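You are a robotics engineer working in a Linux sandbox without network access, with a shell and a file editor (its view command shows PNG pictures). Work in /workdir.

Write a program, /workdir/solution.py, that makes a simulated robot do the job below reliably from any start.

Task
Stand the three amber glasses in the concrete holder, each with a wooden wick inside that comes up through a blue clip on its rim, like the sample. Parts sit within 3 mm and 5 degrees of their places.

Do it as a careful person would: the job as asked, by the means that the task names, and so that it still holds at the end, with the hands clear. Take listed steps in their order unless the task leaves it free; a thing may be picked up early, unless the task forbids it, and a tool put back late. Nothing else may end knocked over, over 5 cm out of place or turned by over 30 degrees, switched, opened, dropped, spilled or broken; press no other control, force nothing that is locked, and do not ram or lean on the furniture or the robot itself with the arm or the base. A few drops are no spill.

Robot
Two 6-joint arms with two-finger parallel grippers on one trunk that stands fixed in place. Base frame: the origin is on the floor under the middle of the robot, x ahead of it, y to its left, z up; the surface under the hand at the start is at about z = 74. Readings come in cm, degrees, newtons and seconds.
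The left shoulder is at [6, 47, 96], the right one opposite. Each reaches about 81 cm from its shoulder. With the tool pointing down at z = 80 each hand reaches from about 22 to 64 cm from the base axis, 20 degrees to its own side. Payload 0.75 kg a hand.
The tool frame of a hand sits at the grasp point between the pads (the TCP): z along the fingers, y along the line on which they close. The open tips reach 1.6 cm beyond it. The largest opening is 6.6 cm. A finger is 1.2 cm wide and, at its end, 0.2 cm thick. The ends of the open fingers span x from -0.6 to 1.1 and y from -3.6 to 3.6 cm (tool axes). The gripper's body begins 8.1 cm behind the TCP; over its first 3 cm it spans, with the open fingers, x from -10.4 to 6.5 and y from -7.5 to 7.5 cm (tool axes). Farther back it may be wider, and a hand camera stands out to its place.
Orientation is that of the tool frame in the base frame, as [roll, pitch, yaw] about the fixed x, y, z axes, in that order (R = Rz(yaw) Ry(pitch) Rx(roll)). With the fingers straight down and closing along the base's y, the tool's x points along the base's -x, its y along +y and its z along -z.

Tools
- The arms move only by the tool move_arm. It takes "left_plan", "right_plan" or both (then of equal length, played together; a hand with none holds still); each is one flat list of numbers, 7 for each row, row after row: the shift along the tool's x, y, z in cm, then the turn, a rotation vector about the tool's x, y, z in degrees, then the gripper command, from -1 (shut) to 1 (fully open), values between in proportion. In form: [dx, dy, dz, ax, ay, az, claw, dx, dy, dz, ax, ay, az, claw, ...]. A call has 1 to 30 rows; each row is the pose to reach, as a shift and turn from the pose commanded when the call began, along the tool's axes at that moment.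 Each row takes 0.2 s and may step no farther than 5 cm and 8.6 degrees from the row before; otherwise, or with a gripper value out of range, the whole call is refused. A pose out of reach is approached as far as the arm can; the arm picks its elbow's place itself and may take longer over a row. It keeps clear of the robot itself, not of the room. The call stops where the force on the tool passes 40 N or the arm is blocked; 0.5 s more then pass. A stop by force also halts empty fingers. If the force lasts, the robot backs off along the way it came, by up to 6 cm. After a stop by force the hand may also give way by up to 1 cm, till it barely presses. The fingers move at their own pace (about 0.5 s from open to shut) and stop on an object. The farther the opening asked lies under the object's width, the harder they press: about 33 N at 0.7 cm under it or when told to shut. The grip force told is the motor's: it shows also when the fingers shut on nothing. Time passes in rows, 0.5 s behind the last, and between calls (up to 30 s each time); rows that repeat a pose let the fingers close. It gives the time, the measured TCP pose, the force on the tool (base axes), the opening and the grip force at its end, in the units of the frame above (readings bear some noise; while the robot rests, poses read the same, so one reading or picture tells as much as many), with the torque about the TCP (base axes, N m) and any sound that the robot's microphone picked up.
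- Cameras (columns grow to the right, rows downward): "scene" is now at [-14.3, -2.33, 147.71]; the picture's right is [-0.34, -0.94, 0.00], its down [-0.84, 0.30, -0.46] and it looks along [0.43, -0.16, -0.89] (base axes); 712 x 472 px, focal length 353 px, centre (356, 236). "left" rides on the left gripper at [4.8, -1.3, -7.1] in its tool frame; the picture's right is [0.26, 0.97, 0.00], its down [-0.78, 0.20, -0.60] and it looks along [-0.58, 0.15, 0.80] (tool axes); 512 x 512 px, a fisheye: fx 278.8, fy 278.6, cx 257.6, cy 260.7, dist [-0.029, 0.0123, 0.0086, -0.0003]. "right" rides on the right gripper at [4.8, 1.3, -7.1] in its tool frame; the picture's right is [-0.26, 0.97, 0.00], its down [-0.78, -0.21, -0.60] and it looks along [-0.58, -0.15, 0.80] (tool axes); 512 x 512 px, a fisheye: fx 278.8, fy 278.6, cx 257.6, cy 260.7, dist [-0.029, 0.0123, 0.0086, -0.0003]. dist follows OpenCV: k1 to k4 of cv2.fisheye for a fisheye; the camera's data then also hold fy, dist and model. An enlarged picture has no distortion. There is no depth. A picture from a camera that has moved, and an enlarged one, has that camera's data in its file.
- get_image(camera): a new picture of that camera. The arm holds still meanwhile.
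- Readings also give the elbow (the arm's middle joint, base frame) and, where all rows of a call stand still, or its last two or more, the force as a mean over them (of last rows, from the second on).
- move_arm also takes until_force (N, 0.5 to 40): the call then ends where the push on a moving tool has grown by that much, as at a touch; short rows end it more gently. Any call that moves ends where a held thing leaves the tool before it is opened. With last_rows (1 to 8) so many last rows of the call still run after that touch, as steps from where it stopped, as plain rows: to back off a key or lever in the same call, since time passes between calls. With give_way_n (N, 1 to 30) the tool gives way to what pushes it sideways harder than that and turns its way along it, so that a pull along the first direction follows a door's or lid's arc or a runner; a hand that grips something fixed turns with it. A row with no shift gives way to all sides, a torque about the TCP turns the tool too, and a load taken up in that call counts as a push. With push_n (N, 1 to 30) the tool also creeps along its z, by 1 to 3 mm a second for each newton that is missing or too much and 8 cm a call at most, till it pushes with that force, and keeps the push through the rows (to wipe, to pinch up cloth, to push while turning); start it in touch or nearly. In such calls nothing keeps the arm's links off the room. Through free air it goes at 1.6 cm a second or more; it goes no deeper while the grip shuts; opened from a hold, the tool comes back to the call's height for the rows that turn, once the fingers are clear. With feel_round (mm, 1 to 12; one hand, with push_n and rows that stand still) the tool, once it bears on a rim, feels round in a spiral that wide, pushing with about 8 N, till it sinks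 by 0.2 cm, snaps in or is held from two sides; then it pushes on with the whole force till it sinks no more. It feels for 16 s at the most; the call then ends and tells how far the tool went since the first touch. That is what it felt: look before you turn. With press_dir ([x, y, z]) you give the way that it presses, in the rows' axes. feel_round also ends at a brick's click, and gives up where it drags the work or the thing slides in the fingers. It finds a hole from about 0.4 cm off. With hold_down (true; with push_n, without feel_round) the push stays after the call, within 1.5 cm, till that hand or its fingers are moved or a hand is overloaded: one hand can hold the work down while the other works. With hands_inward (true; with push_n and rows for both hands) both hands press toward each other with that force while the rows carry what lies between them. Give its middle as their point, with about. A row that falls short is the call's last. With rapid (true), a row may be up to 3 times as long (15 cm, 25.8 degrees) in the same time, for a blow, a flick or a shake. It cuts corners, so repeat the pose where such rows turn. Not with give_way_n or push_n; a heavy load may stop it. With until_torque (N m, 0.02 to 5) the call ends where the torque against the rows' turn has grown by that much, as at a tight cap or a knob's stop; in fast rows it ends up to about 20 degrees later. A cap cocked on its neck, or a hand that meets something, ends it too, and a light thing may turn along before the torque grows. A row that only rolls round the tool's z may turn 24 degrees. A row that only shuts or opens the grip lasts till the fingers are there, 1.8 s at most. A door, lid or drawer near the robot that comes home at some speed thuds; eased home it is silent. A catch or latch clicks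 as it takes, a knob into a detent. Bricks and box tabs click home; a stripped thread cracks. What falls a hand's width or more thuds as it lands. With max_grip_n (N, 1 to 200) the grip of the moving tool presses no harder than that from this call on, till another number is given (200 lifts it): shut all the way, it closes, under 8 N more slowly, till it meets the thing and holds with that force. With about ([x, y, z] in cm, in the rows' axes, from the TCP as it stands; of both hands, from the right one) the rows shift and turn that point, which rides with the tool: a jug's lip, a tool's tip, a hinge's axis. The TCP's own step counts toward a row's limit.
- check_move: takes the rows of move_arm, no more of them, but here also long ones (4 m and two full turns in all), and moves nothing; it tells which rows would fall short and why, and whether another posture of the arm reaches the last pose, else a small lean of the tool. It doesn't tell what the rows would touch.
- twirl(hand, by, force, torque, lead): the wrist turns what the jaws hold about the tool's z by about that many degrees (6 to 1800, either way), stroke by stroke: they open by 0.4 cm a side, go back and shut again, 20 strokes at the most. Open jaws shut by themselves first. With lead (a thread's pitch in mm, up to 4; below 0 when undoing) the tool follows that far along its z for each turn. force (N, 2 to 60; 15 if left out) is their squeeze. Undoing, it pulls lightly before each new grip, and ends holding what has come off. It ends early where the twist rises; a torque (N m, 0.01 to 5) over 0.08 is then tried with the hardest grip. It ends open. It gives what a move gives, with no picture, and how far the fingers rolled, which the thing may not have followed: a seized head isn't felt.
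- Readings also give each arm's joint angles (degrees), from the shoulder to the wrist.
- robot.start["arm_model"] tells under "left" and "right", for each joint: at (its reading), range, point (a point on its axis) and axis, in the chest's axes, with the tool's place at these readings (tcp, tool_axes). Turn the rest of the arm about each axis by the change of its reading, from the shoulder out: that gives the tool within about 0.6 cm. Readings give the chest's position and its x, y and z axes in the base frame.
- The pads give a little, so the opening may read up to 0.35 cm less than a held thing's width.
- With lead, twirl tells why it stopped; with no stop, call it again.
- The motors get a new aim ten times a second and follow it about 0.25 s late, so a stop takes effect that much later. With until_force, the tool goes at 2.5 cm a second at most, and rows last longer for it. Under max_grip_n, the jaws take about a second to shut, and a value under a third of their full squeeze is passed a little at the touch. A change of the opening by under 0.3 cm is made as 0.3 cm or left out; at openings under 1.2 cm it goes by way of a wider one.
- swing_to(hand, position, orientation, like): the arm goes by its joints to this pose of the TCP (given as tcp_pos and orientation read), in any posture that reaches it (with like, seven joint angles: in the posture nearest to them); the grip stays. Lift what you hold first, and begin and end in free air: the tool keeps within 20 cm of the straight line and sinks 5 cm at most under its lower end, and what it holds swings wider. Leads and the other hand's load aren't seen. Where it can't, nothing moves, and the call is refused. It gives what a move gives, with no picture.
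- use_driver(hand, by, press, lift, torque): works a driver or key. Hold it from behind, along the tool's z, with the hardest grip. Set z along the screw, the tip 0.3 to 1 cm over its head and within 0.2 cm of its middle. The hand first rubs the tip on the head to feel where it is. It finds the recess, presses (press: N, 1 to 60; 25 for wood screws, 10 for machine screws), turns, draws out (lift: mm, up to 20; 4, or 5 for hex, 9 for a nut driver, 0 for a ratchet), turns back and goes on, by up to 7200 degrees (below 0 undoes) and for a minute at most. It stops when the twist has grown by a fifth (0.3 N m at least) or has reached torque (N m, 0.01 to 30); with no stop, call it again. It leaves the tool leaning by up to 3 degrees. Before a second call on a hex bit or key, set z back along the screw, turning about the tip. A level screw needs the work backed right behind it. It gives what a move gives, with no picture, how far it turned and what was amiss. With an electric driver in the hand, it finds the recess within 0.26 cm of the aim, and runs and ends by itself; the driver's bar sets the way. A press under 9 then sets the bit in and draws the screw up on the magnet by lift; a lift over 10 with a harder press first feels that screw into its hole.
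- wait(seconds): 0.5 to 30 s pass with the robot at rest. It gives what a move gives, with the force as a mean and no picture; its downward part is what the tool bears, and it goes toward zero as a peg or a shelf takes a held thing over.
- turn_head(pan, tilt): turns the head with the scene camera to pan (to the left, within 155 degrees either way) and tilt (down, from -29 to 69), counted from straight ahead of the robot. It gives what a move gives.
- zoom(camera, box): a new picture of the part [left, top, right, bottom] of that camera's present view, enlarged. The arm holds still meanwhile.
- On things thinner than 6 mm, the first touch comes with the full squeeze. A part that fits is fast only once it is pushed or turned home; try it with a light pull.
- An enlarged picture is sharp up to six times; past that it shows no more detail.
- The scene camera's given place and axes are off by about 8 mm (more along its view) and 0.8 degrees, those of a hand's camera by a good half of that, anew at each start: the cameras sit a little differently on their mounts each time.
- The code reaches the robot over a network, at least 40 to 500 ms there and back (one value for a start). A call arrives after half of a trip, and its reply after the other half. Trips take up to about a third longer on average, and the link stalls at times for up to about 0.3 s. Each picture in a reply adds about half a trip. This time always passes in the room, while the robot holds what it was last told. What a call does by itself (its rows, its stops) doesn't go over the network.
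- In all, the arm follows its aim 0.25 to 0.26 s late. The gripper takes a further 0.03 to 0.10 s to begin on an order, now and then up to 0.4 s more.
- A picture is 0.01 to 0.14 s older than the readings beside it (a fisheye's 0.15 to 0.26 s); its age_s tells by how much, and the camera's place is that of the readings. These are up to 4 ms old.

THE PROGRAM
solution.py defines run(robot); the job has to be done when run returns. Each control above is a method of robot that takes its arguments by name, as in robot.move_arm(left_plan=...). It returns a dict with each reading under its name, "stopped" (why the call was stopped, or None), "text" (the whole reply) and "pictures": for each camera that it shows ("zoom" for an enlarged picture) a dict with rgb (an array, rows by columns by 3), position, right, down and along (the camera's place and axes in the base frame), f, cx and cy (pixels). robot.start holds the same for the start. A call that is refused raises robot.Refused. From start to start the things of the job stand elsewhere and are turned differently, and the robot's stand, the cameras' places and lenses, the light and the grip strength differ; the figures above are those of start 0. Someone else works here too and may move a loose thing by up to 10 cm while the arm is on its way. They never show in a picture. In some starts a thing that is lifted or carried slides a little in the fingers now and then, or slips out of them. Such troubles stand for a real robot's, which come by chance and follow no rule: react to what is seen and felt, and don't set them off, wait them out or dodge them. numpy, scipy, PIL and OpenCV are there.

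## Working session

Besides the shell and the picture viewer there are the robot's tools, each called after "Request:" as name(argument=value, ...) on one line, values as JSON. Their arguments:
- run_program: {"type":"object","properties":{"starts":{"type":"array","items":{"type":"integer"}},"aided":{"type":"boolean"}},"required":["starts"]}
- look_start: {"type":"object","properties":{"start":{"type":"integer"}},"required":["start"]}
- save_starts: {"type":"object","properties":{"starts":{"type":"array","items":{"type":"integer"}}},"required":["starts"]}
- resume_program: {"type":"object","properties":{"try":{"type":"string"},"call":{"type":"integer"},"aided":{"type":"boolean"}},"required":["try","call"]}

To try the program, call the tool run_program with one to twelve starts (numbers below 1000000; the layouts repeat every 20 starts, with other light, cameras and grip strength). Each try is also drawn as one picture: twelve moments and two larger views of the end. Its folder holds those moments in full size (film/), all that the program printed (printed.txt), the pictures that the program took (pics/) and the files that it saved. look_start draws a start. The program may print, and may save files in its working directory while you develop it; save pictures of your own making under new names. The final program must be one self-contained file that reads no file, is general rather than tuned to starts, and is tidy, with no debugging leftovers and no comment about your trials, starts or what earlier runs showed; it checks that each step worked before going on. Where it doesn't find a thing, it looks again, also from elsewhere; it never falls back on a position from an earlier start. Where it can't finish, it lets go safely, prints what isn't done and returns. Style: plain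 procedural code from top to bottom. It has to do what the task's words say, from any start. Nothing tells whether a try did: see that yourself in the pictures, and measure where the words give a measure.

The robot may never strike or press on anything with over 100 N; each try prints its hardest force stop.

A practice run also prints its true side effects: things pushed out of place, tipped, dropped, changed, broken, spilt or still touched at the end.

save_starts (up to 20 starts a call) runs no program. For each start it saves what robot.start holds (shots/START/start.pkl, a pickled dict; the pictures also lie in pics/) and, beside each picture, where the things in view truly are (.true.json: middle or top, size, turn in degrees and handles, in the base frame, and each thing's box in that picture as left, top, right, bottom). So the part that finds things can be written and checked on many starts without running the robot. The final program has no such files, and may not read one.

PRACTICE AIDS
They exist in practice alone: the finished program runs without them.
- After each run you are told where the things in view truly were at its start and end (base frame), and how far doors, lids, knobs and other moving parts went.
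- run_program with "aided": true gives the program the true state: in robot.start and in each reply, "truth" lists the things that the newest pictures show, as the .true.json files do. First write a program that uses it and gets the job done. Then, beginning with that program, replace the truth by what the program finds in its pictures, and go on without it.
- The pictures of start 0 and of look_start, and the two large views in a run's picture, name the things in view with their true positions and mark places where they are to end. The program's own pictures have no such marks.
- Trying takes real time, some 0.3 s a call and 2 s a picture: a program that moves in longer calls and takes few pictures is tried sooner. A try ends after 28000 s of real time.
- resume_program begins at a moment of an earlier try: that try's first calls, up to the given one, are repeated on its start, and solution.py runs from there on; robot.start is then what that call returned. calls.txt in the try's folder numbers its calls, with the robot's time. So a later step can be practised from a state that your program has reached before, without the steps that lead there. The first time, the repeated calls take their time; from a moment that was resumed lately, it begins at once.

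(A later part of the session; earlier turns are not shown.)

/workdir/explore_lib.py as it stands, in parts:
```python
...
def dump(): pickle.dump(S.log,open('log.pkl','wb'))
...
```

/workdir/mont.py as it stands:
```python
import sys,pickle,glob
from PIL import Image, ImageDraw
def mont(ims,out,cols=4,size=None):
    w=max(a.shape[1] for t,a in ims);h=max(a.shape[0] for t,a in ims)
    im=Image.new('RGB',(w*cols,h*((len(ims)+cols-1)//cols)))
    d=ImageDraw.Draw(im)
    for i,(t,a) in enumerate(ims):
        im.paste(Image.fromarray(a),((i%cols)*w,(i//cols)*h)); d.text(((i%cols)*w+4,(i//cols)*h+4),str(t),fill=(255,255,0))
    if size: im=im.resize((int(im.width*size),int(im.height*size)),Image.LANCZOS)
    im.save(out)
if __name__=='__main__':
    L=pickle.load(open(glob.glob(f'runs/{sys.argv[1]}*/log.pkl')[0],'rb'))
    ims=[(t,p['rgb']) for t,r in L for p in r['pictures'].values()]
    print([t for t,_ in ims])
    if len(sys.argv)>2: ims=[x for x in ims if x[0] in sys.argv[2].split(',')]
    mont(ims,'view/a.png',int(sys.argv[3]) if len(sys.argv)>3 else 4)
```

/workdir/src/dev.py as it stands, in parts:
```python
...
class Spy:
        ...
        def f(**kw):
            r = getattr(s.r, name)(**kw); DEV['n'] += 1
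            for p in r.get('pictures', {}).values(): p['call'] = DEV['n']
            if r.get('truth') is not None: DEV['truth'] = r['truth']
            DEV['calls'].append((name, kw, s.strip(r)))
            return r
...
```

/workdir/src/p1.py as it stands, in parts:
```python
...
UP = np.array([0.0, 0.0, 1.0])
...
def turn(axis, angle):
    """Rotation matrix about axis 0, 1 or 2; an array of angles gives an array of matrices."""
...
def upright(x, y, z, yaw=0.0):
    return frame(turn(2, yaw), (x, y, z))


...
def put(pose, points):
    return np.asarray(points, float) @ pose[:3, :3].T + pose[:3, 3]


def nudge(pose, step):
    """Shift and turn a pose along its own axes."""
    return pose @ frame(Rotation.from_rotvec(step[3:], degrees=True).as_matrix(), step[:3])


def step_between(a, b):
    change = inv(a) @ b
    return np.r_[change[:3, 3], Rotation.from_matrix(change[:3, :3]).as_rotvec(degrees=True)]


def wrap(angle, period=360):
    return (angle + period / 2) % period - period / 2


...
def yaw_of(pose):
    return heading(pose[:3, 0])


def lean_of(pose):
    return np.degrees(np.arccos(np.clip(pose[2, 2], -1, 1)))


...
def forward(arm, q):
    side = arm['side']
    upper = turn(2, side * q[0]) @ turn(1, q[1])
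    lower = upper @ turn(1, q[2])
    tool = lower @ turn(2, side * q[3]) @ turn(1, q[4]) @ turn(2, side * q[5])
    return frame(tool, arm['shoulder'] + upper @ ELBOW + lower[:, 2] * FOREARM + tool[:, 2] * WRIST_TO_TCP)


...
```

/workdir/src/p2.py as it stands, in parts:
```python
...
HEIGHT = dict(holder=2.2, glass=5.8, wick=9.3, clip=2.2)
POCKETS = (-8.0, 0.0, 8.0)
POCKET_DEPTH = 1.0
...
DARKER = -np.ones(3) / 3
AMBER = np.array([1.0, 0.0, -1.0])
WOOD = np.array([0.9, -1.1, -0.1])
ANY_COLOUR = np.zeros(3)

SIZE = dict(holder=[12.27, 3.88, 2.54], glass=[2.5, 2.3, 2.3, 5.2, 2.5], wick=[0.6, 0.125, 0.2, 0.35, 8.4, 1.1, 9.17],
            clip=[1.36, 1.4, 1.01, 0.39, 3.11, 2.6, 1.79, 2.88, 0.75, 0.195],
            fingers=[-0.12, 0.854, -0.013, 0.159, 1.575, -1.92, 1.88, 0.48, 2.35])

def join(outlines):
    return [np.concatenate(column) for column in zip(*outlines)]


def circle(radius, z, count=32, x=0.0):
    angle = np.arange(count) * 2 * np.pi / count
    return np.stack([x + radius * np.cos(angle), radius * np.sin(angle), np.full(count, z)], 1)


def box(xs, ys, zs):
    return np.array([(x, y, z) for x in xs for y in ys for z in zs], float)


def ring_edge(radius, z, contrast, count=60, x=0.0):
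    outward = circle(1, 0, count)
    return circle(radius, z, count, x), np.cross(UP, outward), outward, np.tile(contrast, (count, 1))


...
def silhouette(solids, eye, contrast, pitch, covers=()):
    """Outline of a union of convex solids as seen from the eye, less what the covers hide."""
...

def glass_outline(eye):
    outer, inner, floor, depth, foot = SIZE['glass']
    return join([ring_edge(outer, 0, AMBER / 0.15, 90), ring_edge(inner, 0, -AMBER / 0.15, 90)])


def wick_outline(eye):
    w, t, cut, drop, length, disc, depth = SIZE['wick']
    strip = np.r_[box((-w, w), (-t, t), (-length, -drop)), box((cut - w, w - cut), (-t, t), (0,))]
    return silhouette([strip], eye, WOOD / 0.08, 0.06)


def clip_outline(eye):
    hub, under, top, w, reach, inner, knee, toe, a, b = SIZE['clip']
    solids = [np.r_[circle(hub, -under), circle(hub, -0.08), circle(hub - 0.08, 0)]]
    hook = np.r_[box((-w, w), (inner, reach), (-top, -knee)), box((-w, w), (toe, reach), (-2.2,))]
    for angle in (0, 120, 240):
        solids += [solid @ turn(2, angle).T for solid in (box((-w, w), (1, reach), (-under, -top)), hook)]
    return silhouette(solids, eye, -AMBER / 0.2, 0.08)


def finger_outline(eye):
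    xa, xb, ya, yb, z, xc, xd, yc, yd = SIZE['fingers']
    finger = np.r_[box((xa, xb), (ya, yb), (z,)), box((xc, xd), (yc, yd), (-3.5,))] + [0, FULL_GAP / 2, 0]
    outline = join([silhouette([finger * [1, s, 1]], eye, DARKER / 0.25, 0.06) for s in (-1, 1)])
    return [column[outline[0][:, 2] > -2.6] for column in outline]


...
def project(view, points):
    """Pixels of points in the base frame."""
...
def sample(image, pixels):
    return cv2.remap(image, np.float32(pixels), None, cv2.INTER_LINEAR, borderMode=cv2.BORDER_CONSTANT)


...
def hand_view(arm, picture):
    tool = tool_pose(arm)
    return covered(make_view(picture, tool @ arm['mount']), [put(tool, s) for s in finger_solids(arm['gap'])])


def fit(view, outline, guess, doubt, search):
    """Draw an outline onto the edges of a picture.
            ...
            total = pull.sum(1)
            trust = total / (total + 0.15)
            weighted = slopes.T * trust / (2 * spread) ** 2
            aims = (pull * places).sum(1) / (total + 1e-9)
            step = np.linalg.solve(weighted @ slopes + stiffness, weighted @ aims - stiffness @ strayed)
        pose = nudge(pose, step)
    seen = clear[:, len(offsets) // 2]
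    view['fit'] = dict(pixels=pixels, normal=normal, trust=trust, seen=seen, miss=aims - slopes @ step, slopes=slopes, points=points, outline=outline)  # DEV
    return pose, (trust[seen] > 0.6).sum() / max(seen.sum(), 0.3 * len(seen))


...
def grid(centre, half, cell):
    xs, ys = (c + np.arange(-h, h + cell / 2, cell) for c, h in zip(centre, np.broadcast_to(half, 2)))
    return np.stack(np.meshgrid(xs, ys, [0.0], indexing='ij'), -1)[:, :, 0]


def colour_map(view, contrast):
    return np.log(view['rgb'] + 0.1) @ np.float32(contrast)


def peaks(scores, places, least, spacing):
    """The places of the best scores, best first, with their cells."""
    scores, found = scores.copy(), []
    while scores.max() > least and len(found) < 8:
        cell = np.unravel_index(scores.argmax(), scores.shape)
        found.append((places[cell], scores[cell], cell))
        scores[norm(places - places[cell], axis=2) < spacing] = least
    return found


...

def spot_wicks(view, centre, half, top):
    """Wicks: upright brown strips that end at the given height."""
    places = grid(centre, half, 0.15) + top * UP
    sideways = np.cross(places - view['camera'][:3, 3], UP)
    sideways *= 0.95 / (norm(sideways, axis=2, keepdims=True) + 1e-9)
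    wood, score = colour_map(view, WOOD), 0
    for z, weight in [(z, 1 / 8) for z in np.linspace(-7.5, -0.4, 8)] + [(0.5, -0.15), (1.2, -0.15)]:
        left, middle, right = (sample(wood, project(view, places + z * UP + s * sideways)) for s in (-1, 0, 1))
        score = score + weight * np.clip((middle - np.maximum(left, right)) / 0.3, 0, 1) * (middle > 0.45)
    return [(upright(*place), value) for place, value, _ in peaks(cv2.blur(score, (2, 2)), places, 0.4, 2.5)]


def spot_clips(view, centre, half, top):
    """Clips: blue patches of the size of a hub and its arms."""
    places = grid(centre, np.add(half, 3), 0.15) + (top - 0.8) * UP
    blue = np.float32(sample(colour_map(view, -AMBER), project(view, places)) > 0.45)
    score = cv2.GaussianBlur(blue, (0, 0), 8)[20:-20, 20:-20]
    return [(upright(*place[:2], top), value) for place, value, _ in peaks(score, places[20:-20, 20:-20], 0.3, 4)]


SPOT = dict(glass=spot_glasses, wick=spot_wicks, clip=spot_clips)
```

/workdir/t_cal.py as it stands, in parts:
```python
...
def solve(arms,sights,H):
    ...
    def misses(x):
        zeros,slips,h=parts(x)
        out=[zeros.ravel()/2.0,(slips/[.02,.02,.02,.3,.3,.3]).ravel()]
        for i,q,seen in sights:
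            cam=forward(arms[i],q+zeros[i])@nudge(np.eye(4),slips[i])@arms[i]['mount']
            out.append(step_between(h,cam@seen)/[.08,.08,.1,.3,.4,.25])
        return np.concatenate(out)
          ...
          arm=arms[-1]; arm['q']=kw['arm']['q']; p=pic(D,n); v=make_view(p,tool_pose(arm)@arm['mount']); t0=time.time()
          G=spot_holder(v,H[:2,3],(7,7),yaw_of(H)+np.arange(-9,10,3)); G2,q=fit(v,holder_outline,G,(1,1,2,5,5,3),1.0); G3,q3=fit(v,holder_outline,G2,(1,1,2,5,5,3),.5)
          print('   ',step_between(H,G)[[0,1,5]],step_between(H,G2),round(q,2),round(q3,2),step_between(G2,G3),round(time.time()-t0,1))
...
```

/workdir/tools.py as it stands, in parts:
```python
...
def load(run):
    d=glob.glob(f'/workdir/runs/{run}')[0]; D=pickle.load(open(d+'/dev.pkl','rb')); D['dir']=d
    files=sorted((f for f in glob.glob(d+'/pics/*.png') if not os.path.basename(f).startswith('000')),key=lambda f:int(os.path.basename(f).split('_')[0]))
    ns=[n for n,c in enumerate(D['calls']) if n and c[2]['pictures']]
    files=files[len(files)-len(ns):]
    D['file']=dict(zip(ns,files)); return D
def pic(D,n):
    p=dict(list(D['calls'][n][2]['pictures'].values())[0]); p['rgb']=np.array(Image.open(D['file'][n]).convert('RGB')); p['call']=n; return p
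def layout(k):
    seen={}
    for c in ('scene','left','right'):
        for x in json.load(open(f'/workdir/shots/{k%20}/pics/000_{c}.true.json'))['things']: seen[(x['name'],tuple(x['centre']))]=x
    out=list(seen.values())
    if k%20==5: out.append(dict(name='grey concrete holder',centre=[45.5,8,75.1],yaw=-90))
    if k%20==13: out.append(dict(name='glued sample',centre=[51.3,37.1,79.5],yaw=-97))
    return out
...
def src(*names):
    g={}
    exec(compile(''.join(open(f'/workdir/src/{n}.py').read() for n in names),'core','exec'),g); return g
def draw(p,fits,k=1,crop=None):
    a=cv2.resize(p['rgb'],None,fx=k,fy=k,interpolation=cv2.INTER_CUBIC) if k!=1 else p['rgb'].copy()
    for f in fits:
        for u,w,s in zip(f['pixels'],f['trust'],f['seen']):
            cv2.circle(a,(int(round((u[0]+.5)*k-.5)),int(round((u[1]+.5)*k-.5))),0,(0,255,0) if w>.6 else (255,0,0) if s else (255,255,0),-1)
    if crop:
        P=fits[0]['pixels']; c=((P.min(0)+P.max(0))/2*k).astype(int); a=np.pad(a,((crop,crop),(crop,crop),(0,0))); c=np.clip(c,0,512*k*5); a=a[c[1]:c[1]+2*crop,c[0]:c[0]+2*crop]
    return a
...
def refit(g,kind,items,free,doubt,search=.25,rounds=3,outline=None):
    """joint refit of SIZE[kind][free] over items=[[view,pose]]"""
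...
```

```bash
cd /workdir && ls runs/007_start0 && tail -30 runs/007_start0/printed.txt | cut -c1-260; python3 - <<'EOF'
import pickle
L=pickle.load(open('/workdir/runs/007_start0/log.pkl','rb'))
seen=set()
for t,r in L:
    for x in r.get('truth',[]) or []:
        if 'glass' in x['name'] or 'holder' in x['name']:
            k=(x['name'],tuple(x['centre']))
            if k not in seen: seen.add(k); print(t,k,x['tilt'])
EOF
```

```text
calls.txt
film
film.png
log.pkl
pics
printed.txt
solution.py
   truth amber glass [40.4, 10.9, 79.2] 135.0 0 [76.3, 82.2]
left t 41.7 cmd [40.4 11.1 81. ] err [-0.1  -0.46  0.47] rot [-0.4 -0.2 -0. ] F [0.9, -1.2, 2.1] gap 4.92 19.1 None []
left t 42.5 cmd [40.4 11.1 80.6] err [-0.04 -0.42  0.49] rot [-0.3 -0.2 -0. ] F [-0.6, -0.8, 2.4] gap 4.92 18.9 None []
   truth amber glass [40.5, 10.9, 78.8] 135.0 0 [75.9, 81.7]
left t 43.3 cmd [40.4 11.1 80.2] err [-0.04 -0.33  0.54] rot [-0.3 -0.2  0.1] F [-1.4, -0.9, 4.2] gap 4.92 19.0 None []
   truth amber glass [40.5, 11.0, 78.5] 135.0 0 [75.6, 81.4]
left t 44.1 cmd [40.4 11.1 79.8] err [-0.01 -0.29  0.81] rot [-0.2 -0.1 -0. ] F [-2.6, 2.6, 8.1] gap 4.92 19.6 None []
   truth amber glass [40.5, 11.1, 78.4] 135.0 0 [75.4, 81.3]
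left t 44.9 cmd [40.4 11.1 79.4] err [ 0.05 -0.29  1.17] rot [-0.3 -0.2 -0. ] F [-2.6, 2.0, 12.1] gap 4.92 19.0 None []
   truth amber glass [40.6, 11.1, 78.3] 134.0 0 [75.4, 81.3]
left t 45.7 cmd [40.4 11.1 79. ] err [ 0.1  -0.31  1.28] rot [-0.4 -0.2 -0. ] F [-2.0, 2.4, 13.8] gap 4.92 19.3 None []
   truth amber glass [40.6, 11.1, 78.1] 134.0 0 [75.2, 81.0]
left t 48.4 cmd [40.4 11.1 79. ] err [ 0.13 -0.28  1.3 ] rot [-0.2 -0.4 -0. ] F [0.2, -0.3, 0.5] gap 6.6 0.0 None []
left t 49.5 cmd [40.4 11.1 85. ] err [-0.31  0.14 -1.1 ] rot [ 0.9  0.8 -0. ] F [-0.2, -0.2, -5.1] gap 6.6 0.0 None []
   truth amber glass [40.6, 11.1, 78.1] 134.0 0 [75.2, 81.0]
left t 52.0 cmd [ 33  25 100] err [ 0.03 -0.37 -0.2 ] rot [-0.3  0.  -0.7] F [6.0, -5.2, -0.1] gap 6.6 0.1 None []
right t 55.8 cmd [ 44.3 -15.5  92. ] err [ 0.13 -0.47  0.03] rot [-0.3  0.3 -0.8] F [-10.2, -8.4, -2.0] gap 3.3 0.0 None []
right t 57.0 cmd [ 44.3 -15.5  87.5] err [ 0.56 -0.1   0.61] rot [ 0.3 -0.3 -0.8] F [2.3, 1.1, 4.4] gap 3.3 0.1 None []
right t 57.7 cmd [ 43.8  -15.41  86.95] err [ 0.5  -0.06  0.33] rot [ 0.2 -0.3 -0.2] F [4.1, 1.9, 2.3] gap 3.3 0.1 None []
right t 58.5 cmd [ 43.8  -15.44  87.15] err [ 0.41 -0.06 -0.02] rot [ 0.2 -0.2 -0.2] F [2.8, 3.0, 0.7] gap 3.3 0.1 None []
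right t 59.9 cmd [ 44.3 -15.5  83.7] err [0.27 0.29 0.63] rot [ 0.5 -0.5 -0.2] F [2.4, 2.0, 2.5] gap 3.3 0.0 None []
right t 60.6 cmd [ 44.06 -15.76  83.13] err [0.2  0.29 0.45] rot [ 0.3 -0.4 -0.2] F [2.0, 2.4, 3.1] gap 3.3 0.0 None []
right t 61.4 cmd [ 44.09 -15.79  83.24] err [0.12 0.27 0.24] rot [ 0.3 -0.3 -0.1] F [2.5, 2.9, 1.0] gap 3.3 0.0 None []
right t 64.4 cmd [ 44.09 -15.79  83.24] err [0.06 0.14 0.22] rot [-0.1 -0.1 -0.1] F [-1.4, -0.5, 2.7] gap 0.07 29.3 None []
right t 66.2 cmd [ 44.3 -15.5  92. ] err [-0.22 -0.13 -1.25] rot [-1.   1.2 -0.1] F [-1.3, -1.1, -5.0] gap 0.03 32.6 None []
   truth wooden wick [44.4, -15.7, 86.8] -69.0 2 [82.1, 91.5]
right t 68.7 cmd [36  0 98] err [ 0.15 -0.02 -0.01] rot [-0.5 -0.3  0.2] F [-9.6, -15.4, -4.5] gap 0.03 33.2 None []
left t 72.3 cmd [36  9 93] err [-0.43  0.02  0.14] rot [ 0.3  0.  -0.2] F [-5.9, 3.9, 2.0] gap 6.6 0.0 None []
right t 75.5 cmd [36  0 98] err [ 0.13  0.08 -0.46] rot [-0.6 -0.1  0.7] F [8.3, 12.3, 4.5] gap 0.03 33.1 None []
   truth wooden wick [35.4, 0.9, 93.6] -177.0 5 [88.8, 98.3]
hand0 ('amber glass', (46.1, 20.5, 76.9)) 0
hand0 ('amber glass', (30.1, -9.2, 76.9)) 0
hand0 ('amber glass', (31.4, 20.3, 76.9)) 0
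hand0 ('grey concrete holder', (40.5, 3.0, 75.1)) 0
held ('amber glass', (45.7, 20.9, 80.6)) 2
over ('amber glass', (40.4, 10.9, 79.7)) 0
in ('amber glass', (40.6, 11.1, 78.1)) 0
```

```bash
cd /workdir && cat > t_s.py <<'EOF'
from tools import *
g=src('p1','p2'); globals().update(g)
SIZE['holder'][:]=[12.223, 3.895, 2.575]
C=pickle.load(open('cal.pkl','rb'))
for k in C:
    D=load(f'010_start{k}'); arms,h=C[k]; sights=[]; Ht=[x['centre'] for x in layout(k) if 'holder' in x['name']][0]
    V=[(n,kw) for t,n,kw in D['notes'] if t=='view']
    for i in range(10):
        n,kw=V[i]; arm=arms[i//5]; arm['q']=kw['arm']['q']; p=pic(D,n); v=hand_view(arm,p)
        G,q=fit(v,holder_outline,h,(2,2,2,15,15,15),.8);G,q=fit(v,holder_outline,G,(2,2,2,15,15,15),.3)
        if q>.8: sights.append((i//5,arm['q'],inv(v['camera'])@G))
    W=np.array([.08,.08,.1,.6,.3,.25])
    for scale in (1,1.025,None):
        def misses(x):
            zeros,slips,H=x[:12].reshape(2,6),x[12:24].reshape(2,6),upright(x[24],x[25],76.2,x[26])
            out=[zeros.ravel()/2.0,(slips/[.02,.02,.02,.3,.3,.3]).ravel()]
            for i,q,seen in sights:
                seen=seen.copy(); seen[:3,3]*=scale or x[27]
                out.append(step_between(H,forward(arms[i],q+zeros[i])@nudge(np.eye(4),slips[i])@arms[i]['mount']@seen)/W)
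            return np.concatenate(out)
        r=least_squares(misses,np.r_[np.zeros(24),h[:2,3],yaw_of(h),1],loss='soft_l1',f_scale=2)
        print(k,len(sights),scale or round(r.x[27],3),round(r.cost,1),r.x[24:26]-Ht[:2],round(r.x[26],1),np.sqrt(((misses(r.x)[24:].reshape(-1,6)*W)**2).mean(0)))
EOF
python3 t_s.py
```

```text
24 10 1 26.5 [-1.25  0.07] 90.2 [0.06 0.06 0.1  0.85 0.3  0.12]
24 10 1.025 16.4 [-0.35 -0.06] 90.0 [0.04 0.03 0.09 0.56 0.23 0.06]
24 10 1.018 14.8 [-0.59 -0.04] 90.0 [0.03 0.03 0.08 0.56 0.23 0.07]
32 10 1 52.7 [-0.75 -1.43] 89.4 [0.2  0.08 0.26 0.53 0.35 0.19]
32 10 1.025 29.7 [ 0.12 -0.77] 89.4 [0.12 0.06 0.13 0.34 0.33 0.18]
32 10 1.025 29.7 [ 0.11 -0.79] 89.4 [0.12 0.06 0.13 0.33 0.33 0.18]
40 10 1 25.2 [-0.31  0.25] 90.5 [0.07 0.08 0.09 0.65 0.33 0.07]
40 10 1.025 17.1 [0.2  0.31] 90.5 [0.07 0.04 0.09 0.46 0.21 0.06]
40 10 1.018 15.6 [0.06 0.29] 90.5 [0.06 0.04 0.08 0.47 0.23 0.06]
53 9 1 52.7 [-1.47 -0.27] 90.6 [0.11 0.16 0.14 1.06 0.33 0.23]
53 9 1.025 31.9 [-0.22  0.1 ] 90.8 [0.1  0.09 0.09 0.64 0.36 0.18]
53 9 1.026 31.8 [-0.19  0.11] 90.8 [0.1  0.09 0.09 0.64 0.37 0.18]
59 10 1 27.9 [-0.65 -0.49] 89.6 [0.08 0.06 0.13 0.87 0.28 0.08]
59 10 1.025 14.5 [ 0.2  -0.03] 89.8 [0.07 0.05 0.07 0.53 0.17 0.06]
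59 10 1.018 11.7 [-0.03 -0.16] 89.7 [0.05 0.04 0.06 0.55 0.17 0.05]
```

```bash
cd /workdir && sed -i 's/POCKETS = (-8.0, 0.0, 8.0)/POCKETS = (-8.2, 0.0, 8.2)/; s/holder=\[12.27, 3.88, 2.54\]/holder=[12.52, 3.99, 2.64]/; s/fingers=\[-0.12, 0.854, -0.013, 0.159, 1.575, -1.92, 1.88, 0.48, 2.35\]/fingers=[-0.13, 0.87, 0.0, 0.19, 1.6, -1.93, 1.93, 0.5, 2.3]/' src/p2.py && sed -i 's/view=make_view(p,arm\[.mount.\]); view\[.clear.\]\[:\]=1/view=make_view(p,arm["mount"])/; s/v=make_view(p,tool_pose(arm)@arm\[.mount.\]); t0/v=hand_view(arm,p); t0/; s/(1,1,2,5,5,3)/(2,2,2,15,15,15)/g; s/\.3,\.4,\.25/.6,.3,.2/g' t_cal.py && python3 t_cal.py '010*' | grep -v '^    ' && cat > t_v.py <<'EOF'
from tools import *
ims=[]
for k in (24,32,40,53,59):
    D=load(f'010_start{k}')
    for t,n,kw in D['notes']:
        if t=='hover': ims.append((f'{k} {n}',pic(D,n)['rgb'][40:300,130:390].copy()))
mont(ims,'view/a.png',4,1.1)
EOF
python3 t_v.py
```

```text
24 left fingers [-0.2   0.17 -0.31  0.24 -0.03  0.  ] 1.0
24 right fingers [ 0.27  0.02  0.23  0.08  0.09 -0.3 ] 0.95
[[ 0.25 -0.22  0.3  -0.86  1.   -1.19]
 [-0.65 -0.53  0.37  1.71  1.33  3.48]] [[-0.26  0.12  0.03]
 [ 0.05  0.05  0.06]] [-0.44 -0.04] 90.05 rms [0.04 0.02 0.09 0.55 0.22 0.07]
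32 left fingers [ 0.78 -0.01 -0.48  0.28  0.18 -0.25] 1.0
32 right fingers [-0.48  0.03 -0.05  0.21 -0.27 -0.14] 0.98
[[ 1.62 -0.24  0.25 -2.24 -2.38  0.29]
 [-0.02 -0.34  0.23 -1.82  1.54 -0.92]] [[-0.14  0.23 -0.01]
 [-0.04  0.42 -0.02]] [ 0.16 -0.64] 89.69 rms [0.03 0.05 0.08 0.38 0.25 0.18]
40 left fingers [-0.06 -0.5  -0.38  0.28 -0.09 -0.16] 0.98
40 right fingers [ 0.04 -0.04  0.39 -0.01  0.09 -0.04] 0.96
[[-0.43 -0.22  0.22 -0.19  0.59  0.63]
 [ 2.07  0.03 -0.5  -3.44 -2.04 -1.24]] [[-0.2  -0.05 -0.01]
 [-0.2   0.02 -0.03]] [0.14 0.32] 90.55 rms [0.06 0.04 0.09 0.49 0.2  0.06]
53 left fingers [ 0.45  0.4  -0.03 -0.02  0.26  0.1 ] 1.0
53 right fingers [-0.09  0.15  0.91 -0.1   0.06 -0.3 ] 1.0
[[ 1.02 -0.33  0.64 -2.61  0.15  1.45]
 [-0.84 -0.49  0.11  2.33  1.02 -1.84]] [[-0.32 -0.04 -0.03]
 [-0.22  0.25 -0.04]] [-0.31  0.15] 90.58 rms [0.1  0.09 0.08 0.63 0.35 0.15]
59 left fingers [ 0.2   0.06 -0.71  0.25  0.19 -0.24] 0.98
59 right fingers [-0.62 -0.27  0.28  0.17 -0.27 -0.3 ] 0.99
[[ 0.38 -0.16 -0.15 -0.41 -0.14 -1.67]
 [-1.02 -0.46 -0.21  1.83  1.19 -0.78]] [[-0.03  0.02  0.03]
 [-0.14  0.43 -0.02]] [ 0.07 -0.12] 89.81 rms [0.04 0.04 0.07 0.66 0.18 0.07]
```

View /workdir/view/a.png

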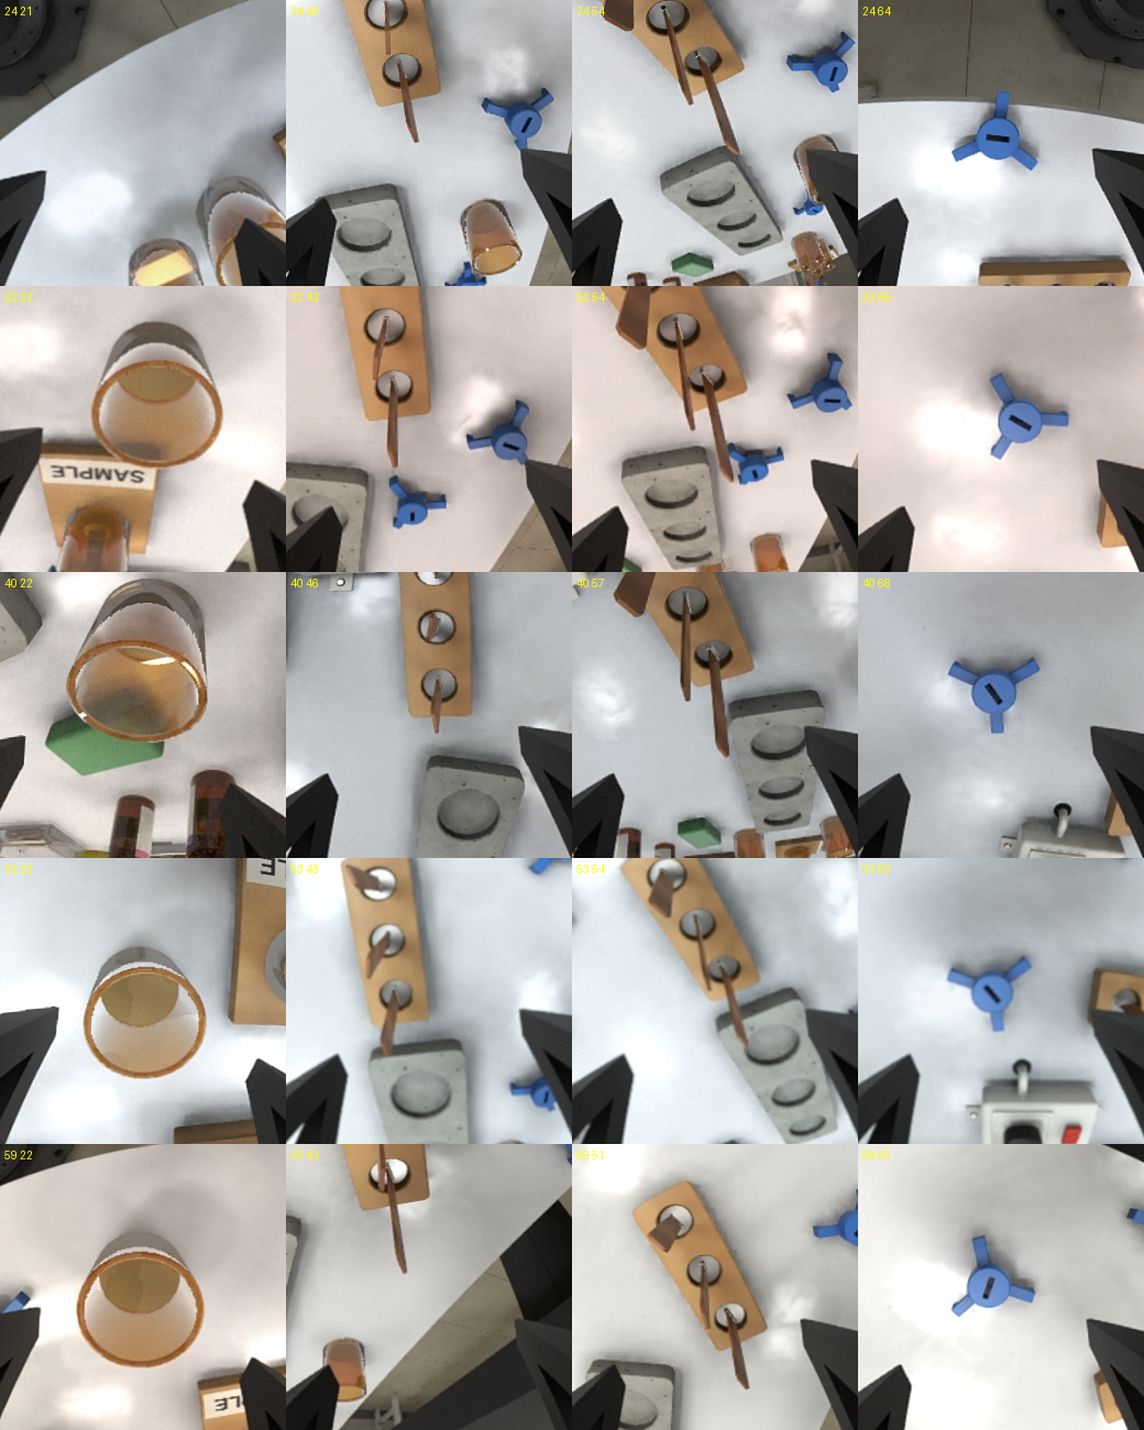

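```bash
cd /workdir && python3 - <<'EOF'
s=open('/workdir/src/p2.py').read()
old=s[s.index("def glass_outline"):s.index("def clip_outline")]
s=s.replace(old,'''def glass_outline(eye):
    """The rim's two edges, the floor as far as it shows through the mouth, and the foot's near side."""
    outer, inner, floor, depth, foot = SIZE['glass']
    ring = ring_edge(floor, -depth, AMBER / 0.15)
    mouth = ring[0] + (eye - ring[0]) * depth / (eye[2] + depth)
    sole = ring_edge(foot, -HEIGHT['glass'], DARKER / 0.15)
    return join([ring_edge(outer, 0, AMBER / 0.15, 90), ring_edge(inner, 0, -AMBER / 0.15, 90),
                 only(ring, norm(mouth, axis=1) < inner - 0.2), only(sole, sole[2] @ eye > foot + 0.5)])


def wick_outline(eye):
    w, t, cut, drop, length, disc, depth = SIZE['wick']
    strip = np.r_[box((-w, w), (-t, t), (-length, -drop)), box((cut - w, w - cut), (-t, t), (0,))]
    return silhouette([strip], eye, WOOD / 0.08, 0.06)


def held_wick_outline(eye):
    w, t, cut, drop, length, disc, depth = SIZE['wick']
    strip = box((-w, w), (-t, t), (-depth, 0))
    return join([wick_outline(eye), silhouette([circle(disc, -depth)], eye, ANY_COLOUR, 0.06, [strip])])


''')
s=s.replace('''def circle(radius''','''def only(outline, wanted):
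    return [column[wanted] for column in outline]


def circle(radius''')
s=s.replace("    return [column[outline[0][:, 2] > -2.6] for column in outline]","    return only(outline, outline[0][:, 2] > -2.6)")
s+='''

def clip_yaw(view, pose):
    """The three arms give the turn to within 120 degrees."""
    angles = np.arange(0, 360, 5)
    spots = turn(2, angles) @ np.array([(0, r, -1.1) for r in (1.9, 2.3, 2.7)]).T
    blue = sample(colour_map(view, -AMBER), project(view, put(pose, spots.transpose(0, 2, 1)))) > 0.45
    return pose @ upright(0, 0, 0, np.degrees(np.angle(blue.sum(1) @ np.exp(3j * np.radians(angles)))) / 3)


def clip_slot(view, pose):
    """Of the three ways in which the arms fit, the one with the slot along x."""
    poses = [pose @ upright(0, 0, 0, yaw) for yaw in (0, 120, 240)]
    top = np.median(sample(view['rgb'], project(view, put(pose, circle(1.1, 0)))[None])[0], axis=0)
    slot = box((-0.65, -0.5, -0.35, 0.35, 0.5, 0.65), (-0.08, 0, 0.08), (0,))
    return max(poses, key=lambda p: abs(sample(view['rgb'], project(view, put(p, slot))[None]) - top).sum())
'''
open('/workdir/src/p2.py','w').write(s)
EOF
cat > t_f.py <<'EOF'
from tools import *
import time
g=src('p1','p2'); globals().update(g)
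C=pickle.load(open('cal.pkl','rb')); ims=[]; items=dict(glass=[],wick=[],clip=[])
for k in C:
    D=load(f'010_start{k}'); arms,h=C[k]; Ht=[x['centre'] for x in layout(k) if 'holder' in x['name']][0]
    for t,n,kw in D['notes']:
        if t!='hover': continue
        arm=arms[kw['arm']['side']>0]; arm['q']=kw['arm']['q']; p=pic(D,n); v=hand_view(arm,p); x=kw['thing']; kind=x['name'].split()[-1]
        T=upright(*x['centre'][:2],x['foot_top_z'][1],x['yaw'])
        if kind=='clip': T=T@upright(0,-.62,0)
        T[:2,3]+=h[:2,3]-Ht[:2]
        t0=time.time(); F=SPOT[kind](v,T[:2,3],2.5,T[2,3])
        if not F: print(k,n,kind,'none'); continue
        P,s=F[0]; t1=time.time()-t0
        if kind=='glass': G,q=fit(v,glass_outline,P,(1,1,.4,.5,.5,1),.5)
        if kind=='clip':
            G,q=fit(v,clip_outline,clip_yaw(v,P),(1,1,.4,.5,.5,20),.6); G=clip_slot(v,G)
        if kind=='wick':
            R=[fit(v,wick_outline,P@upright(0,0,0,y),(.7,.7,.15,.5,.5,25),.4) for y in range(0,180,30)]
            print('     ',' '.join(f"{wrap(yaw_of(G)-yaw_of(T),180):.0f}:{q:.2f}" for G,q in R))
            G,q=max(R,key=lambda r:r[1]); G,q=fit(v,wick_outline,G,(.7,.7,.15,.5,.5,25),.1)
        print(k,n,kind,'spot',np.round([f[1] for f in F],2),(P-T)[:2,3],'fit',round(q,2),(G-T)[:3,3],'yaw',round(wrap(yaw_of(G)-yaw_of(T),180)),'lean',round(lean_of(G),1),round(t1,1),round(time.time()-t0,1))
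        items[kind].append([v,G]); ims.append((f'{k} {n}',draw(p,[v['fit']],2,150)))
mont(ims,'view/a.png',5)
pickle.dump({k:[[{a:b for a,b in v.items() if a!='fit'},G] for v,G in its] for k,its in items.items()},open('items.pkl','wb'))
EOF
python3 t_f.py
```

```text
24 21 glass none
      -5:0.91 -17:0.89 -16:0.89 -5:0.89 -5:0.91 -5:0.90
24 43 wick spot [0.43] [0.05 0.95] fit 0.91 [-0.12  0.15 -0.01] yaw -6 lean 0.7 0.0 0.1
      62:0.42 -16:0.65 -15:0.67 -3:0.70 -3:0.70 66:0.54
24 54 wick spot [0.49] [0.65 1.85] fit 0.7 [ 0.32  1.45 -0.02] yaw -3 lean 0.6 0.0 0.1
24 64 clip spot [0.54] [-0.25  0.05] fit 0.84 [-0.16  0.02 -0.29] yaw 60 lean 0.4 0.0 0.0
32 22 glass spot [0.74] [0.2 0.1] fit 0.98 [ 0.56  0.19 -0.28] yaw 58 lean 0.5 0.0 0.0
      81:0.40 -32:0.71 -32:0.72 -29:0.78 -5:0.73 -5:0.90
32 43 wick spot [0.59] [-0.1  0.8] fit 0.91 [-0.27  0.22 -0.02] yaw -5 lean 0.7 0.0 0.1
      -13:0.65 -14:0.65 -14:0.64 -2:0.64 -2:0.65 -2:0.65
32 54 wick spot [0.48] [-0.1   2.45] fit 0.66 [-0.27  2.3   0.06] yaw -3 lean 0.8 0.0 0.1
32 65 clip spot [0.56] [-0.55 -0.1 ] fit 0.96 [-0.49 -0.1  -0.19] yaw -1 lean 0.1 0.0 0.0
40 22 glass spot [0.88] [-0.2 -0. ] fit 0.89 [-0.07 -0.08 -0.14] yaw 45 lean 0.1 0.0 0.0
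40 46 wick none
      -65:0.44 -23:0.70 -19:0.87 -2:0.72 -4:0.91 -4:0.90
40 57 wick spot [0.57] [0.8  1.55] fit 0.91 [ 0.3   0.31 -0.07] yaw -4 lean 0.0 0.0 0.1
40 68 clip spot [0.56] [0.65 0.05] fit 0.94 [ 0.65  0.06 -0.05] yaw 0 lean 0.0 0.0 0.0
53 22 glass spot [0.92] [-0.2 -0. ] fit 0.97 [-0.1  -0.03 -0.18] yaw -68 lean 0.4 0.0 0.0
53 43 wick none
53 54 wick none
53 63 clip spot [0.54] [0.2  0.05] fit 0.97 [0.1  0.01 0.03] yaw 1 lean 0.1 0.0 0.0
59 22 glass spot [0.94] [-0.1 -0. ] fit 0.92 [ 0.08  0.01 -0.09] yaw -61 lean 0.2 0.0 0.0
      -6:0.88 53:0.44 -17:0.86 -17:0.86 -6:0.88 -6:0.89
59 43 wick spot [0.47] [-0.25  0.8 ] fit 0.89 [-0.07  0.12  0.07] yaw -6 lean 0.3 0.0 0.1
59 51 wick none
59 63 clip spot [0.49] [-0.1  0.2] fit 0.96 [-0.06  0.15 -0.16] yaw 0 lean 0.1 0.0 0.1
```

View /workdir/view/a.png

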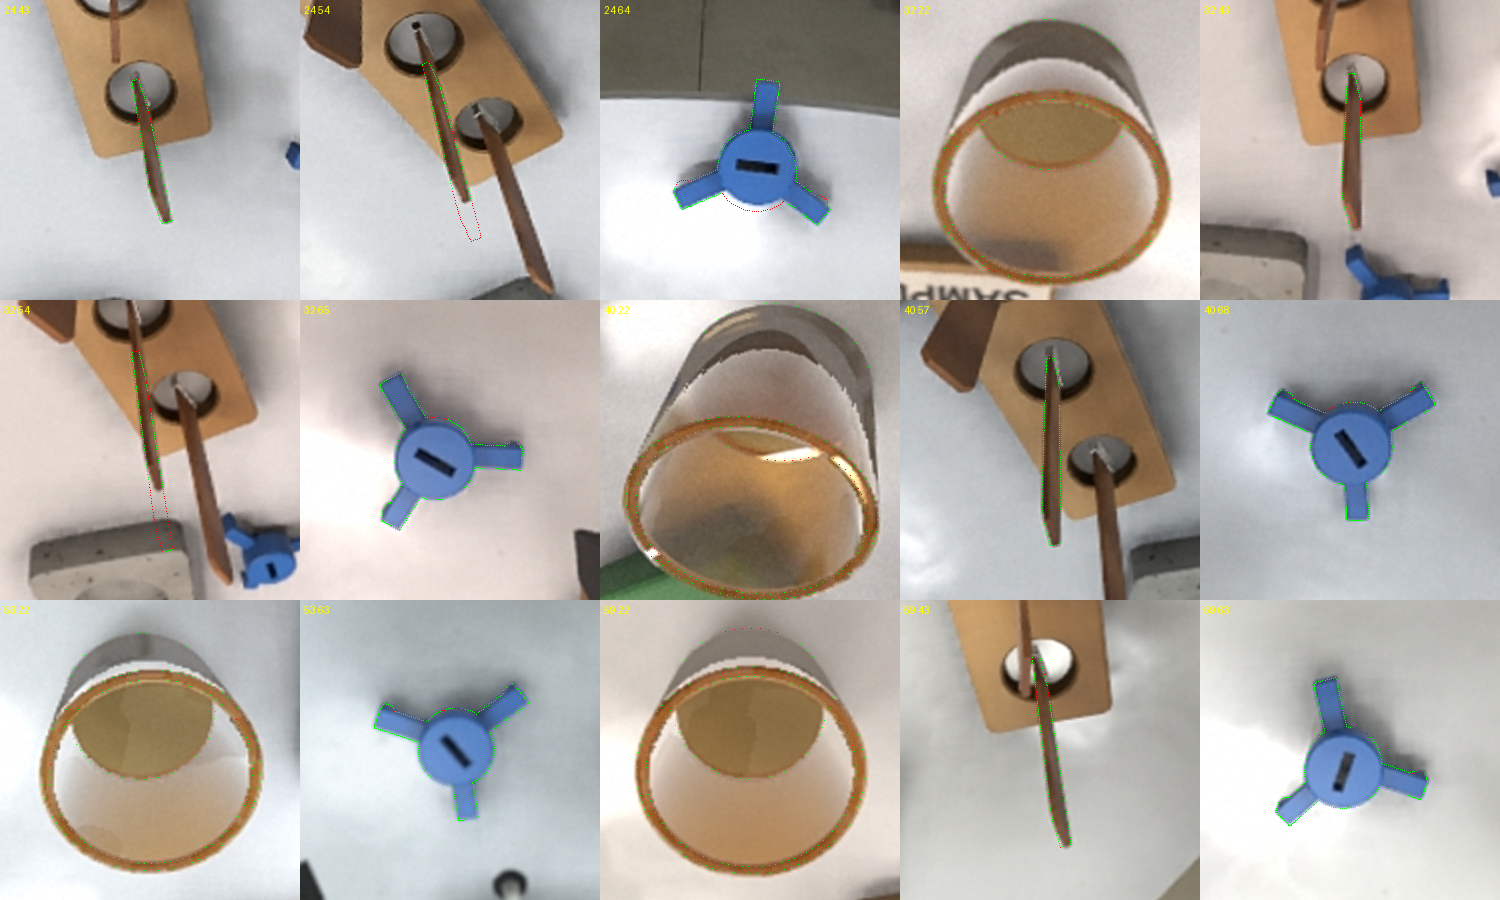

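```bash
cd /workdir && python3 - <<'EOF'
s=open('/workdir/src/p2.py').read()
old=s[s.index("def spot_wicks"):s.index("def spot_clips")]
s=s.replace(old,'''def spot_wicks(view, centre, half, top):
    """Wicks: upright brown strips that end at the given height."""
    places = grid(centre, half, 0.12) + top * UP
    sideways = np.cross(places - view['camera'][:3, 3], UP)
    sideways *= 0.9 / (norm(sideways, axis=2, keepdims=True) + 1e-9)
    wood, score = colour_map(view, WOOD), 0
    for z, weight in [(z, 0.1) for z in np.linspace(-7.6, -0.9, 8)] + [(-0.2, 0.2), (0.7, -0.15), (1.3, -0.15)]:
        left, middle, right = (sample(wood, project(view, places + z * UP + s * sideways)) for s in (-1, 0, 1))
        ridge = np.minimum((middle - np.minimum(np.maximum(left, right), 0.38)) / 0.15, (middle - 0.2) / 0.2)
        score = score + weight * np.clip(ridge, 0, 1) * (middle > np.minimum(left, right) + 0.05)
    return [(upright(*place), value) for place, value, _ in peaks(cv2.blur(score, (2, 2)), places, 0.5, 1.5)]


''')
s=s.replace("    return pose, (trust[seen] > 0.6).sum() / max(seen.sum(), 0.3 * len(seen))",
"""    hits = (trust > 0.6) / (1 + ((aims - slopes @ step) / 1.5) ** 2)
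    return pose, hits[seen].sum() / max(seen.sum(), 0.3 * len(seen))""")
s=s.replace("len(found) < 8","len(found) < 12")
open('/workdir/src/p2.py','w').write(s)
EOF
sed -i "s/(1,1,.4,.5,.5,20),.6); G=clip_slot/(1,1,.4,5,5,20),.6); G=clip_slot/" t_f.py; python3 t_f.py | grep -v 'glass'
cat > t_r.py <<'EOF'
from tools import *
g=src('p1','p2'); globals().update(g)
I=pickle.load(open('items.pkl','rb'))
refit(g,'glass',I['glass'],[1,2,3,4],(1,1,1,2,2,1),rounds=4)
refit(g,'wick',I['wick'],[1,2,3,4],(1,1,.3,.7,.7,5),rounds=4,search=.15)
refit(g,'clip',I['clip'],[0,1,2,3,5,6,7],(1,1,1,5,5,5),rounds=4,search=.15)
EOF
python3 t_r.py; sed -n 1,200p clipfit.py | head -30
```

```text
      85:0.37 -16:0.78 -16:0.79 -6:0.86 -5:0.86 -5:0.84
24 43 wick spot [0.83 0.63 0.54 0.53] [0.02 0.26] fit 0.86 [-0.12  0.14  0.  ] yaw -6 lean 0.7 0.0 0.1
      -6:0.82 -6:0.82 -6:0.82 -6:0.83 -5:0.84 -6:0.82
24 54 wick spot [0.83 0.72 0.63 0.57] [-0.1  -0.34] fit 0.84 [-0.04  0.25 -0.05] yaw -5 lean 0.7 0.0 0.1
24 64 clip spot [0.54] [-0.25  0.05] fit 0.98 [-0.41  0.04 -0.42] yaw 0 lean 11.8 0.0 0.0
      -29:0.70 -30:0.70 -6:0.86 -6:0.82 -5:0.87 -5:0.86
32 43 wick spot [0.87 0.64] [ 0.02 -0.22] fit 0.86 [-0.27  0.22 -0.02] yaw -5 lean 0.7 0.0 0.1
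      -7:0.80 -8:0.81 -7:0.81 -7:0.81 -7:0.80 -7:0.81
32 54 wick spot [0.79 0.66 0.62 0.54] [-0.22  0.5 ] fit 0.8 [-0.36  0.22 -0.03] yaw -7 lean 1.0 0.0 0.1
32 65 clip spot [0.56] [-0.55 -0.1 ] fit 0.9 [-0.49 -0.11 -0.18] yaw -1 lean 0.5 0.0 0.0
      -81:0.35 -36:0.31 -42:0.20 -27:0.31 46:0.20 -86:0.33
40 46 wick spot [0.81 0.65] [-0.7  -1.42] fit 0.37 [-0.96 -0.49 -0.01] yaw -81 lean 1.1 0.0 0.1
      -4:0.87 -19:0.75 -18:0.75 -4:0.86 -4:0.86 -4:0.87
40 57 wick spot [0.92 0.65 0.59 0.58 0.57] [0.38 0.14] fit 0.86 [ 0.29  0.28 -0.04] yaw -4 lean 0.1 0.0 0.1
40 68 clip spot [0.56] [0.65 0.05] fit 0.91 [ 0.65  0.06 -0.06] yaw 0 lean 0.3 0.0 0.0
      -49:0.59 -49:0.60 -49:0.60 -4:0.88 -4:0.88 79:0.49
53 43 wick spot [0.9 0.6] [0.14 0.14] fit 0.88 [ 0.    0.04 -0.04] yaw -4 lean 0.2 0.0 0.1
      -5:0.81 -5:0.80 -5:0.82 -5:0.82 -5:0.83 -1:0.81
53 54 wick spot [0.66 0.65 0.51] [0.38 0.62] fit 0.79 [0.27 0.65 0.01] yaw -4 lean 0.4 0.0 0.1
53 63 clip spot [0.54] [0.2  0.05] fit 0.9 [ 0.09 -0.    0.02] yaw 1 lean 1.1 0.0 0.0
      -6:0.83 -6:0.84 -17:0.80 -17:0.81 -6:0.84 -6:0.84
59 43 wick spot [0.9  0.66 0.62] [0.14 0.02] fit 0.84 [-0.09  0.14  0.05] yaw -6 lean 0.5 0.0 0.1
      -5:0.88 -23:0.77 -22:0.76 -22:0.78 -6:0.89 -6:0.88
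59 51 wick spot [0.78 0.62 0.58] [0.02 0.26] fit 0.89 [-0.09  0.09 -0.  ] yaw -6 lean 0.3 0.0 0.1
59 63 clip spot [0.49] [-0.1  0.2] fit 0.89 [-0.08  0.13 -0.15] yaw 0 lean 0.9 0.0 0.0
glass [2.5, 2.265, 2.227, 5.219, 2.515] rms 0.558
glass [2.5, 2.248, 2.214, 5.239, 2.522] rms 0.417
glass [2.5, 2.24, 2.213, 5.249, 2.522] rms 0.375
glass [2.5, 2.236, 2.214, 5.25, 2.519] rms 0.365
wick [0.6, 0.102, 0.19, 0.375, 8.477, 1.1, 9.17] rms 0.353
wick [0.6, 0.092, 0.178, 0.413, 8.484, 1.1, 9.17] rms 0.317
wick [0.6, 0.089, 0.173, 0.429, 8.487, 1.1, 9.17] rms 0.309
wick [0.6, 0.088, 0.171, 0.429, 8.497, 1.1, 9.17] rms 0.307
clip [1.353, 1.341, 1.034, 0.392, 3.11, 2.605, 1.709, 3.033, 0.75, 0.195] rms 0.284
clip [1.344, 1.348, 1.109, 0.396, 3.11, 2.608, 1.641, 3.154, 0.75, 0.195] rms 0.268
clip [1.339, 1.36, 1.125, 0.396, 3.11, 2.609, 1.554, 3.112, 0.75, 0.195] rms 0.267
clip [1.339, 1.349, 1.144, 0.398, 3.11, 2.614, 1.544, 3.114, 0.75, 0.195] rms 0.254
import pickle
from vis import *
from explore_lib import rpy
from mont import mont
from scipy.optimize import least_squares
np.set_printoptions(precision=3,suppress=True,linewidth=170)
names='R ztop zarm0 zarm1 w Ro Ri zc Rc'.split()
d0=np.array([1.3,2.2,.7,1.0,.38,3.13,2.6,.35,2.95])
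def parts(d):
    R,zt,z0,z1,w,Ro,Ri,zc,Rc=d
    P=[prism([R,R,R-.08],[z0,zt-.08,zt])]
    for a in(0,120,240):
        P+=[slab(w,[(1,z0),(1,z1),(Ro,z0),(Ro,z1)])@turn('z',a).T,slab(w,[(Ri,z1),(Ro,z1),(Ro,0),(Rc,0),(Ri,zc)])@turn('z',a).T]
    return P
L=dict(pickle.load(open('runs/005_start0/log.pkl','rb')))
W=frame(turn('z',104),np.array([27.8,10.7,74])-turn('z',104)@[0,.62,0])
hold=inv(frame(rpy(L['shut']['read']['left_orientation']),L['shut']['read']['left_tcp_pos']))@W
items=[]
L3=dict(pickle.load(open('runs/003_start0/log.pkl','rb')))
for t,r in [(t,L[t]) for t in('abovez','atz','underz','under2z','sidez','side2z','side3z')]+[('l2z',L3['l2z'])]:
    pic=r['pictures']['zoom']
    Tw=W if t in('abovez','atz','l2z') else frame(rpy(r['read']['left_orientation']),r['read']['left_tcp_pos'])@hold
    T=inv(camera_of(pic))@Tw
    b=blue(pic); m=(b>.25).astype(np.uint8); n,lab,st,ce=cv2.connectedComponentsWithStats(m); c=ce[1+np.argmax(st[1:,4])]
    X=silhouette(parts(d0),inv(T)[:3,3],.1)[0]; u=to_pixels(pic,put(T,X)).mean(0)
    T[:2,3]+=(c-u)/pic['f']*T[2,3]
    T,info=fit(pic,-b,np.ones_like(b),lambda e:silhouette(parts(d0),e,.06),T,spread=(20,20,14,10,8,5,3,2,2),prior=(3,3,3,.3,.3,.3),full=.1,detail=True)
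    items.append([t,pic,b,T,usable(pic)])
d=d0.copy()
for it in range(8):
```

```bash
cd /workdir && sed -i 's/glass=\[2.5, 2.3, 2.3, 5.2, 2.5\], wick=\[0.6, 0.125, 0.2, 0.35, 8.4, 1.1, 9.17\]/glass=[2.5, 2.24, 2.21, 5.25, 2.51], wick=[0.6, 0.09, 0.17, 0.43, 8.5, 1.1, 9.17]/; s/clip=\[1.36, 1.4, 1.01, 0.39, 3.11, 2.6, 1.79, 2.88, 0.75, 0.195\]/clip=[1.345, 1.38, 1.05, 0.395, 3.11, 2.61, 1.75, 2.92, 0.75, 0.195]/' src/p2.py && python3 - <<'EOF'
from tools import *
S=pickle.load(open('shots/0/start.pkl','rb'))
for h in ('left','right'):
    m=S['arm_model'][h]
    print(h,[ (j['range']) for j in (m['joints'] if 'joints' in m else m)] if True else '')
for k in range(20):
    T=layout(k); H=[x['centre'] for x in T if 'holder' in x['name']][0]
    f=lambda n:' '.join(f"{x['centre'][0]:.0f},{x['centre'][1]:.0f}"+(f"@{x['yaw']:.0f}" if n in('rack',) else '') for x in T if x['name'].endswith(n))
    print(k,'H',H[:2],'G',f('glass'),'| R',f('rack'),'| C',f('clip'),'| S',f('sample'))
EOF
```

```text
Traceback (most recent call last):
  File "<stdin>", line 5, in <module>
TypeError: string indices must be integers, not 'str'
```

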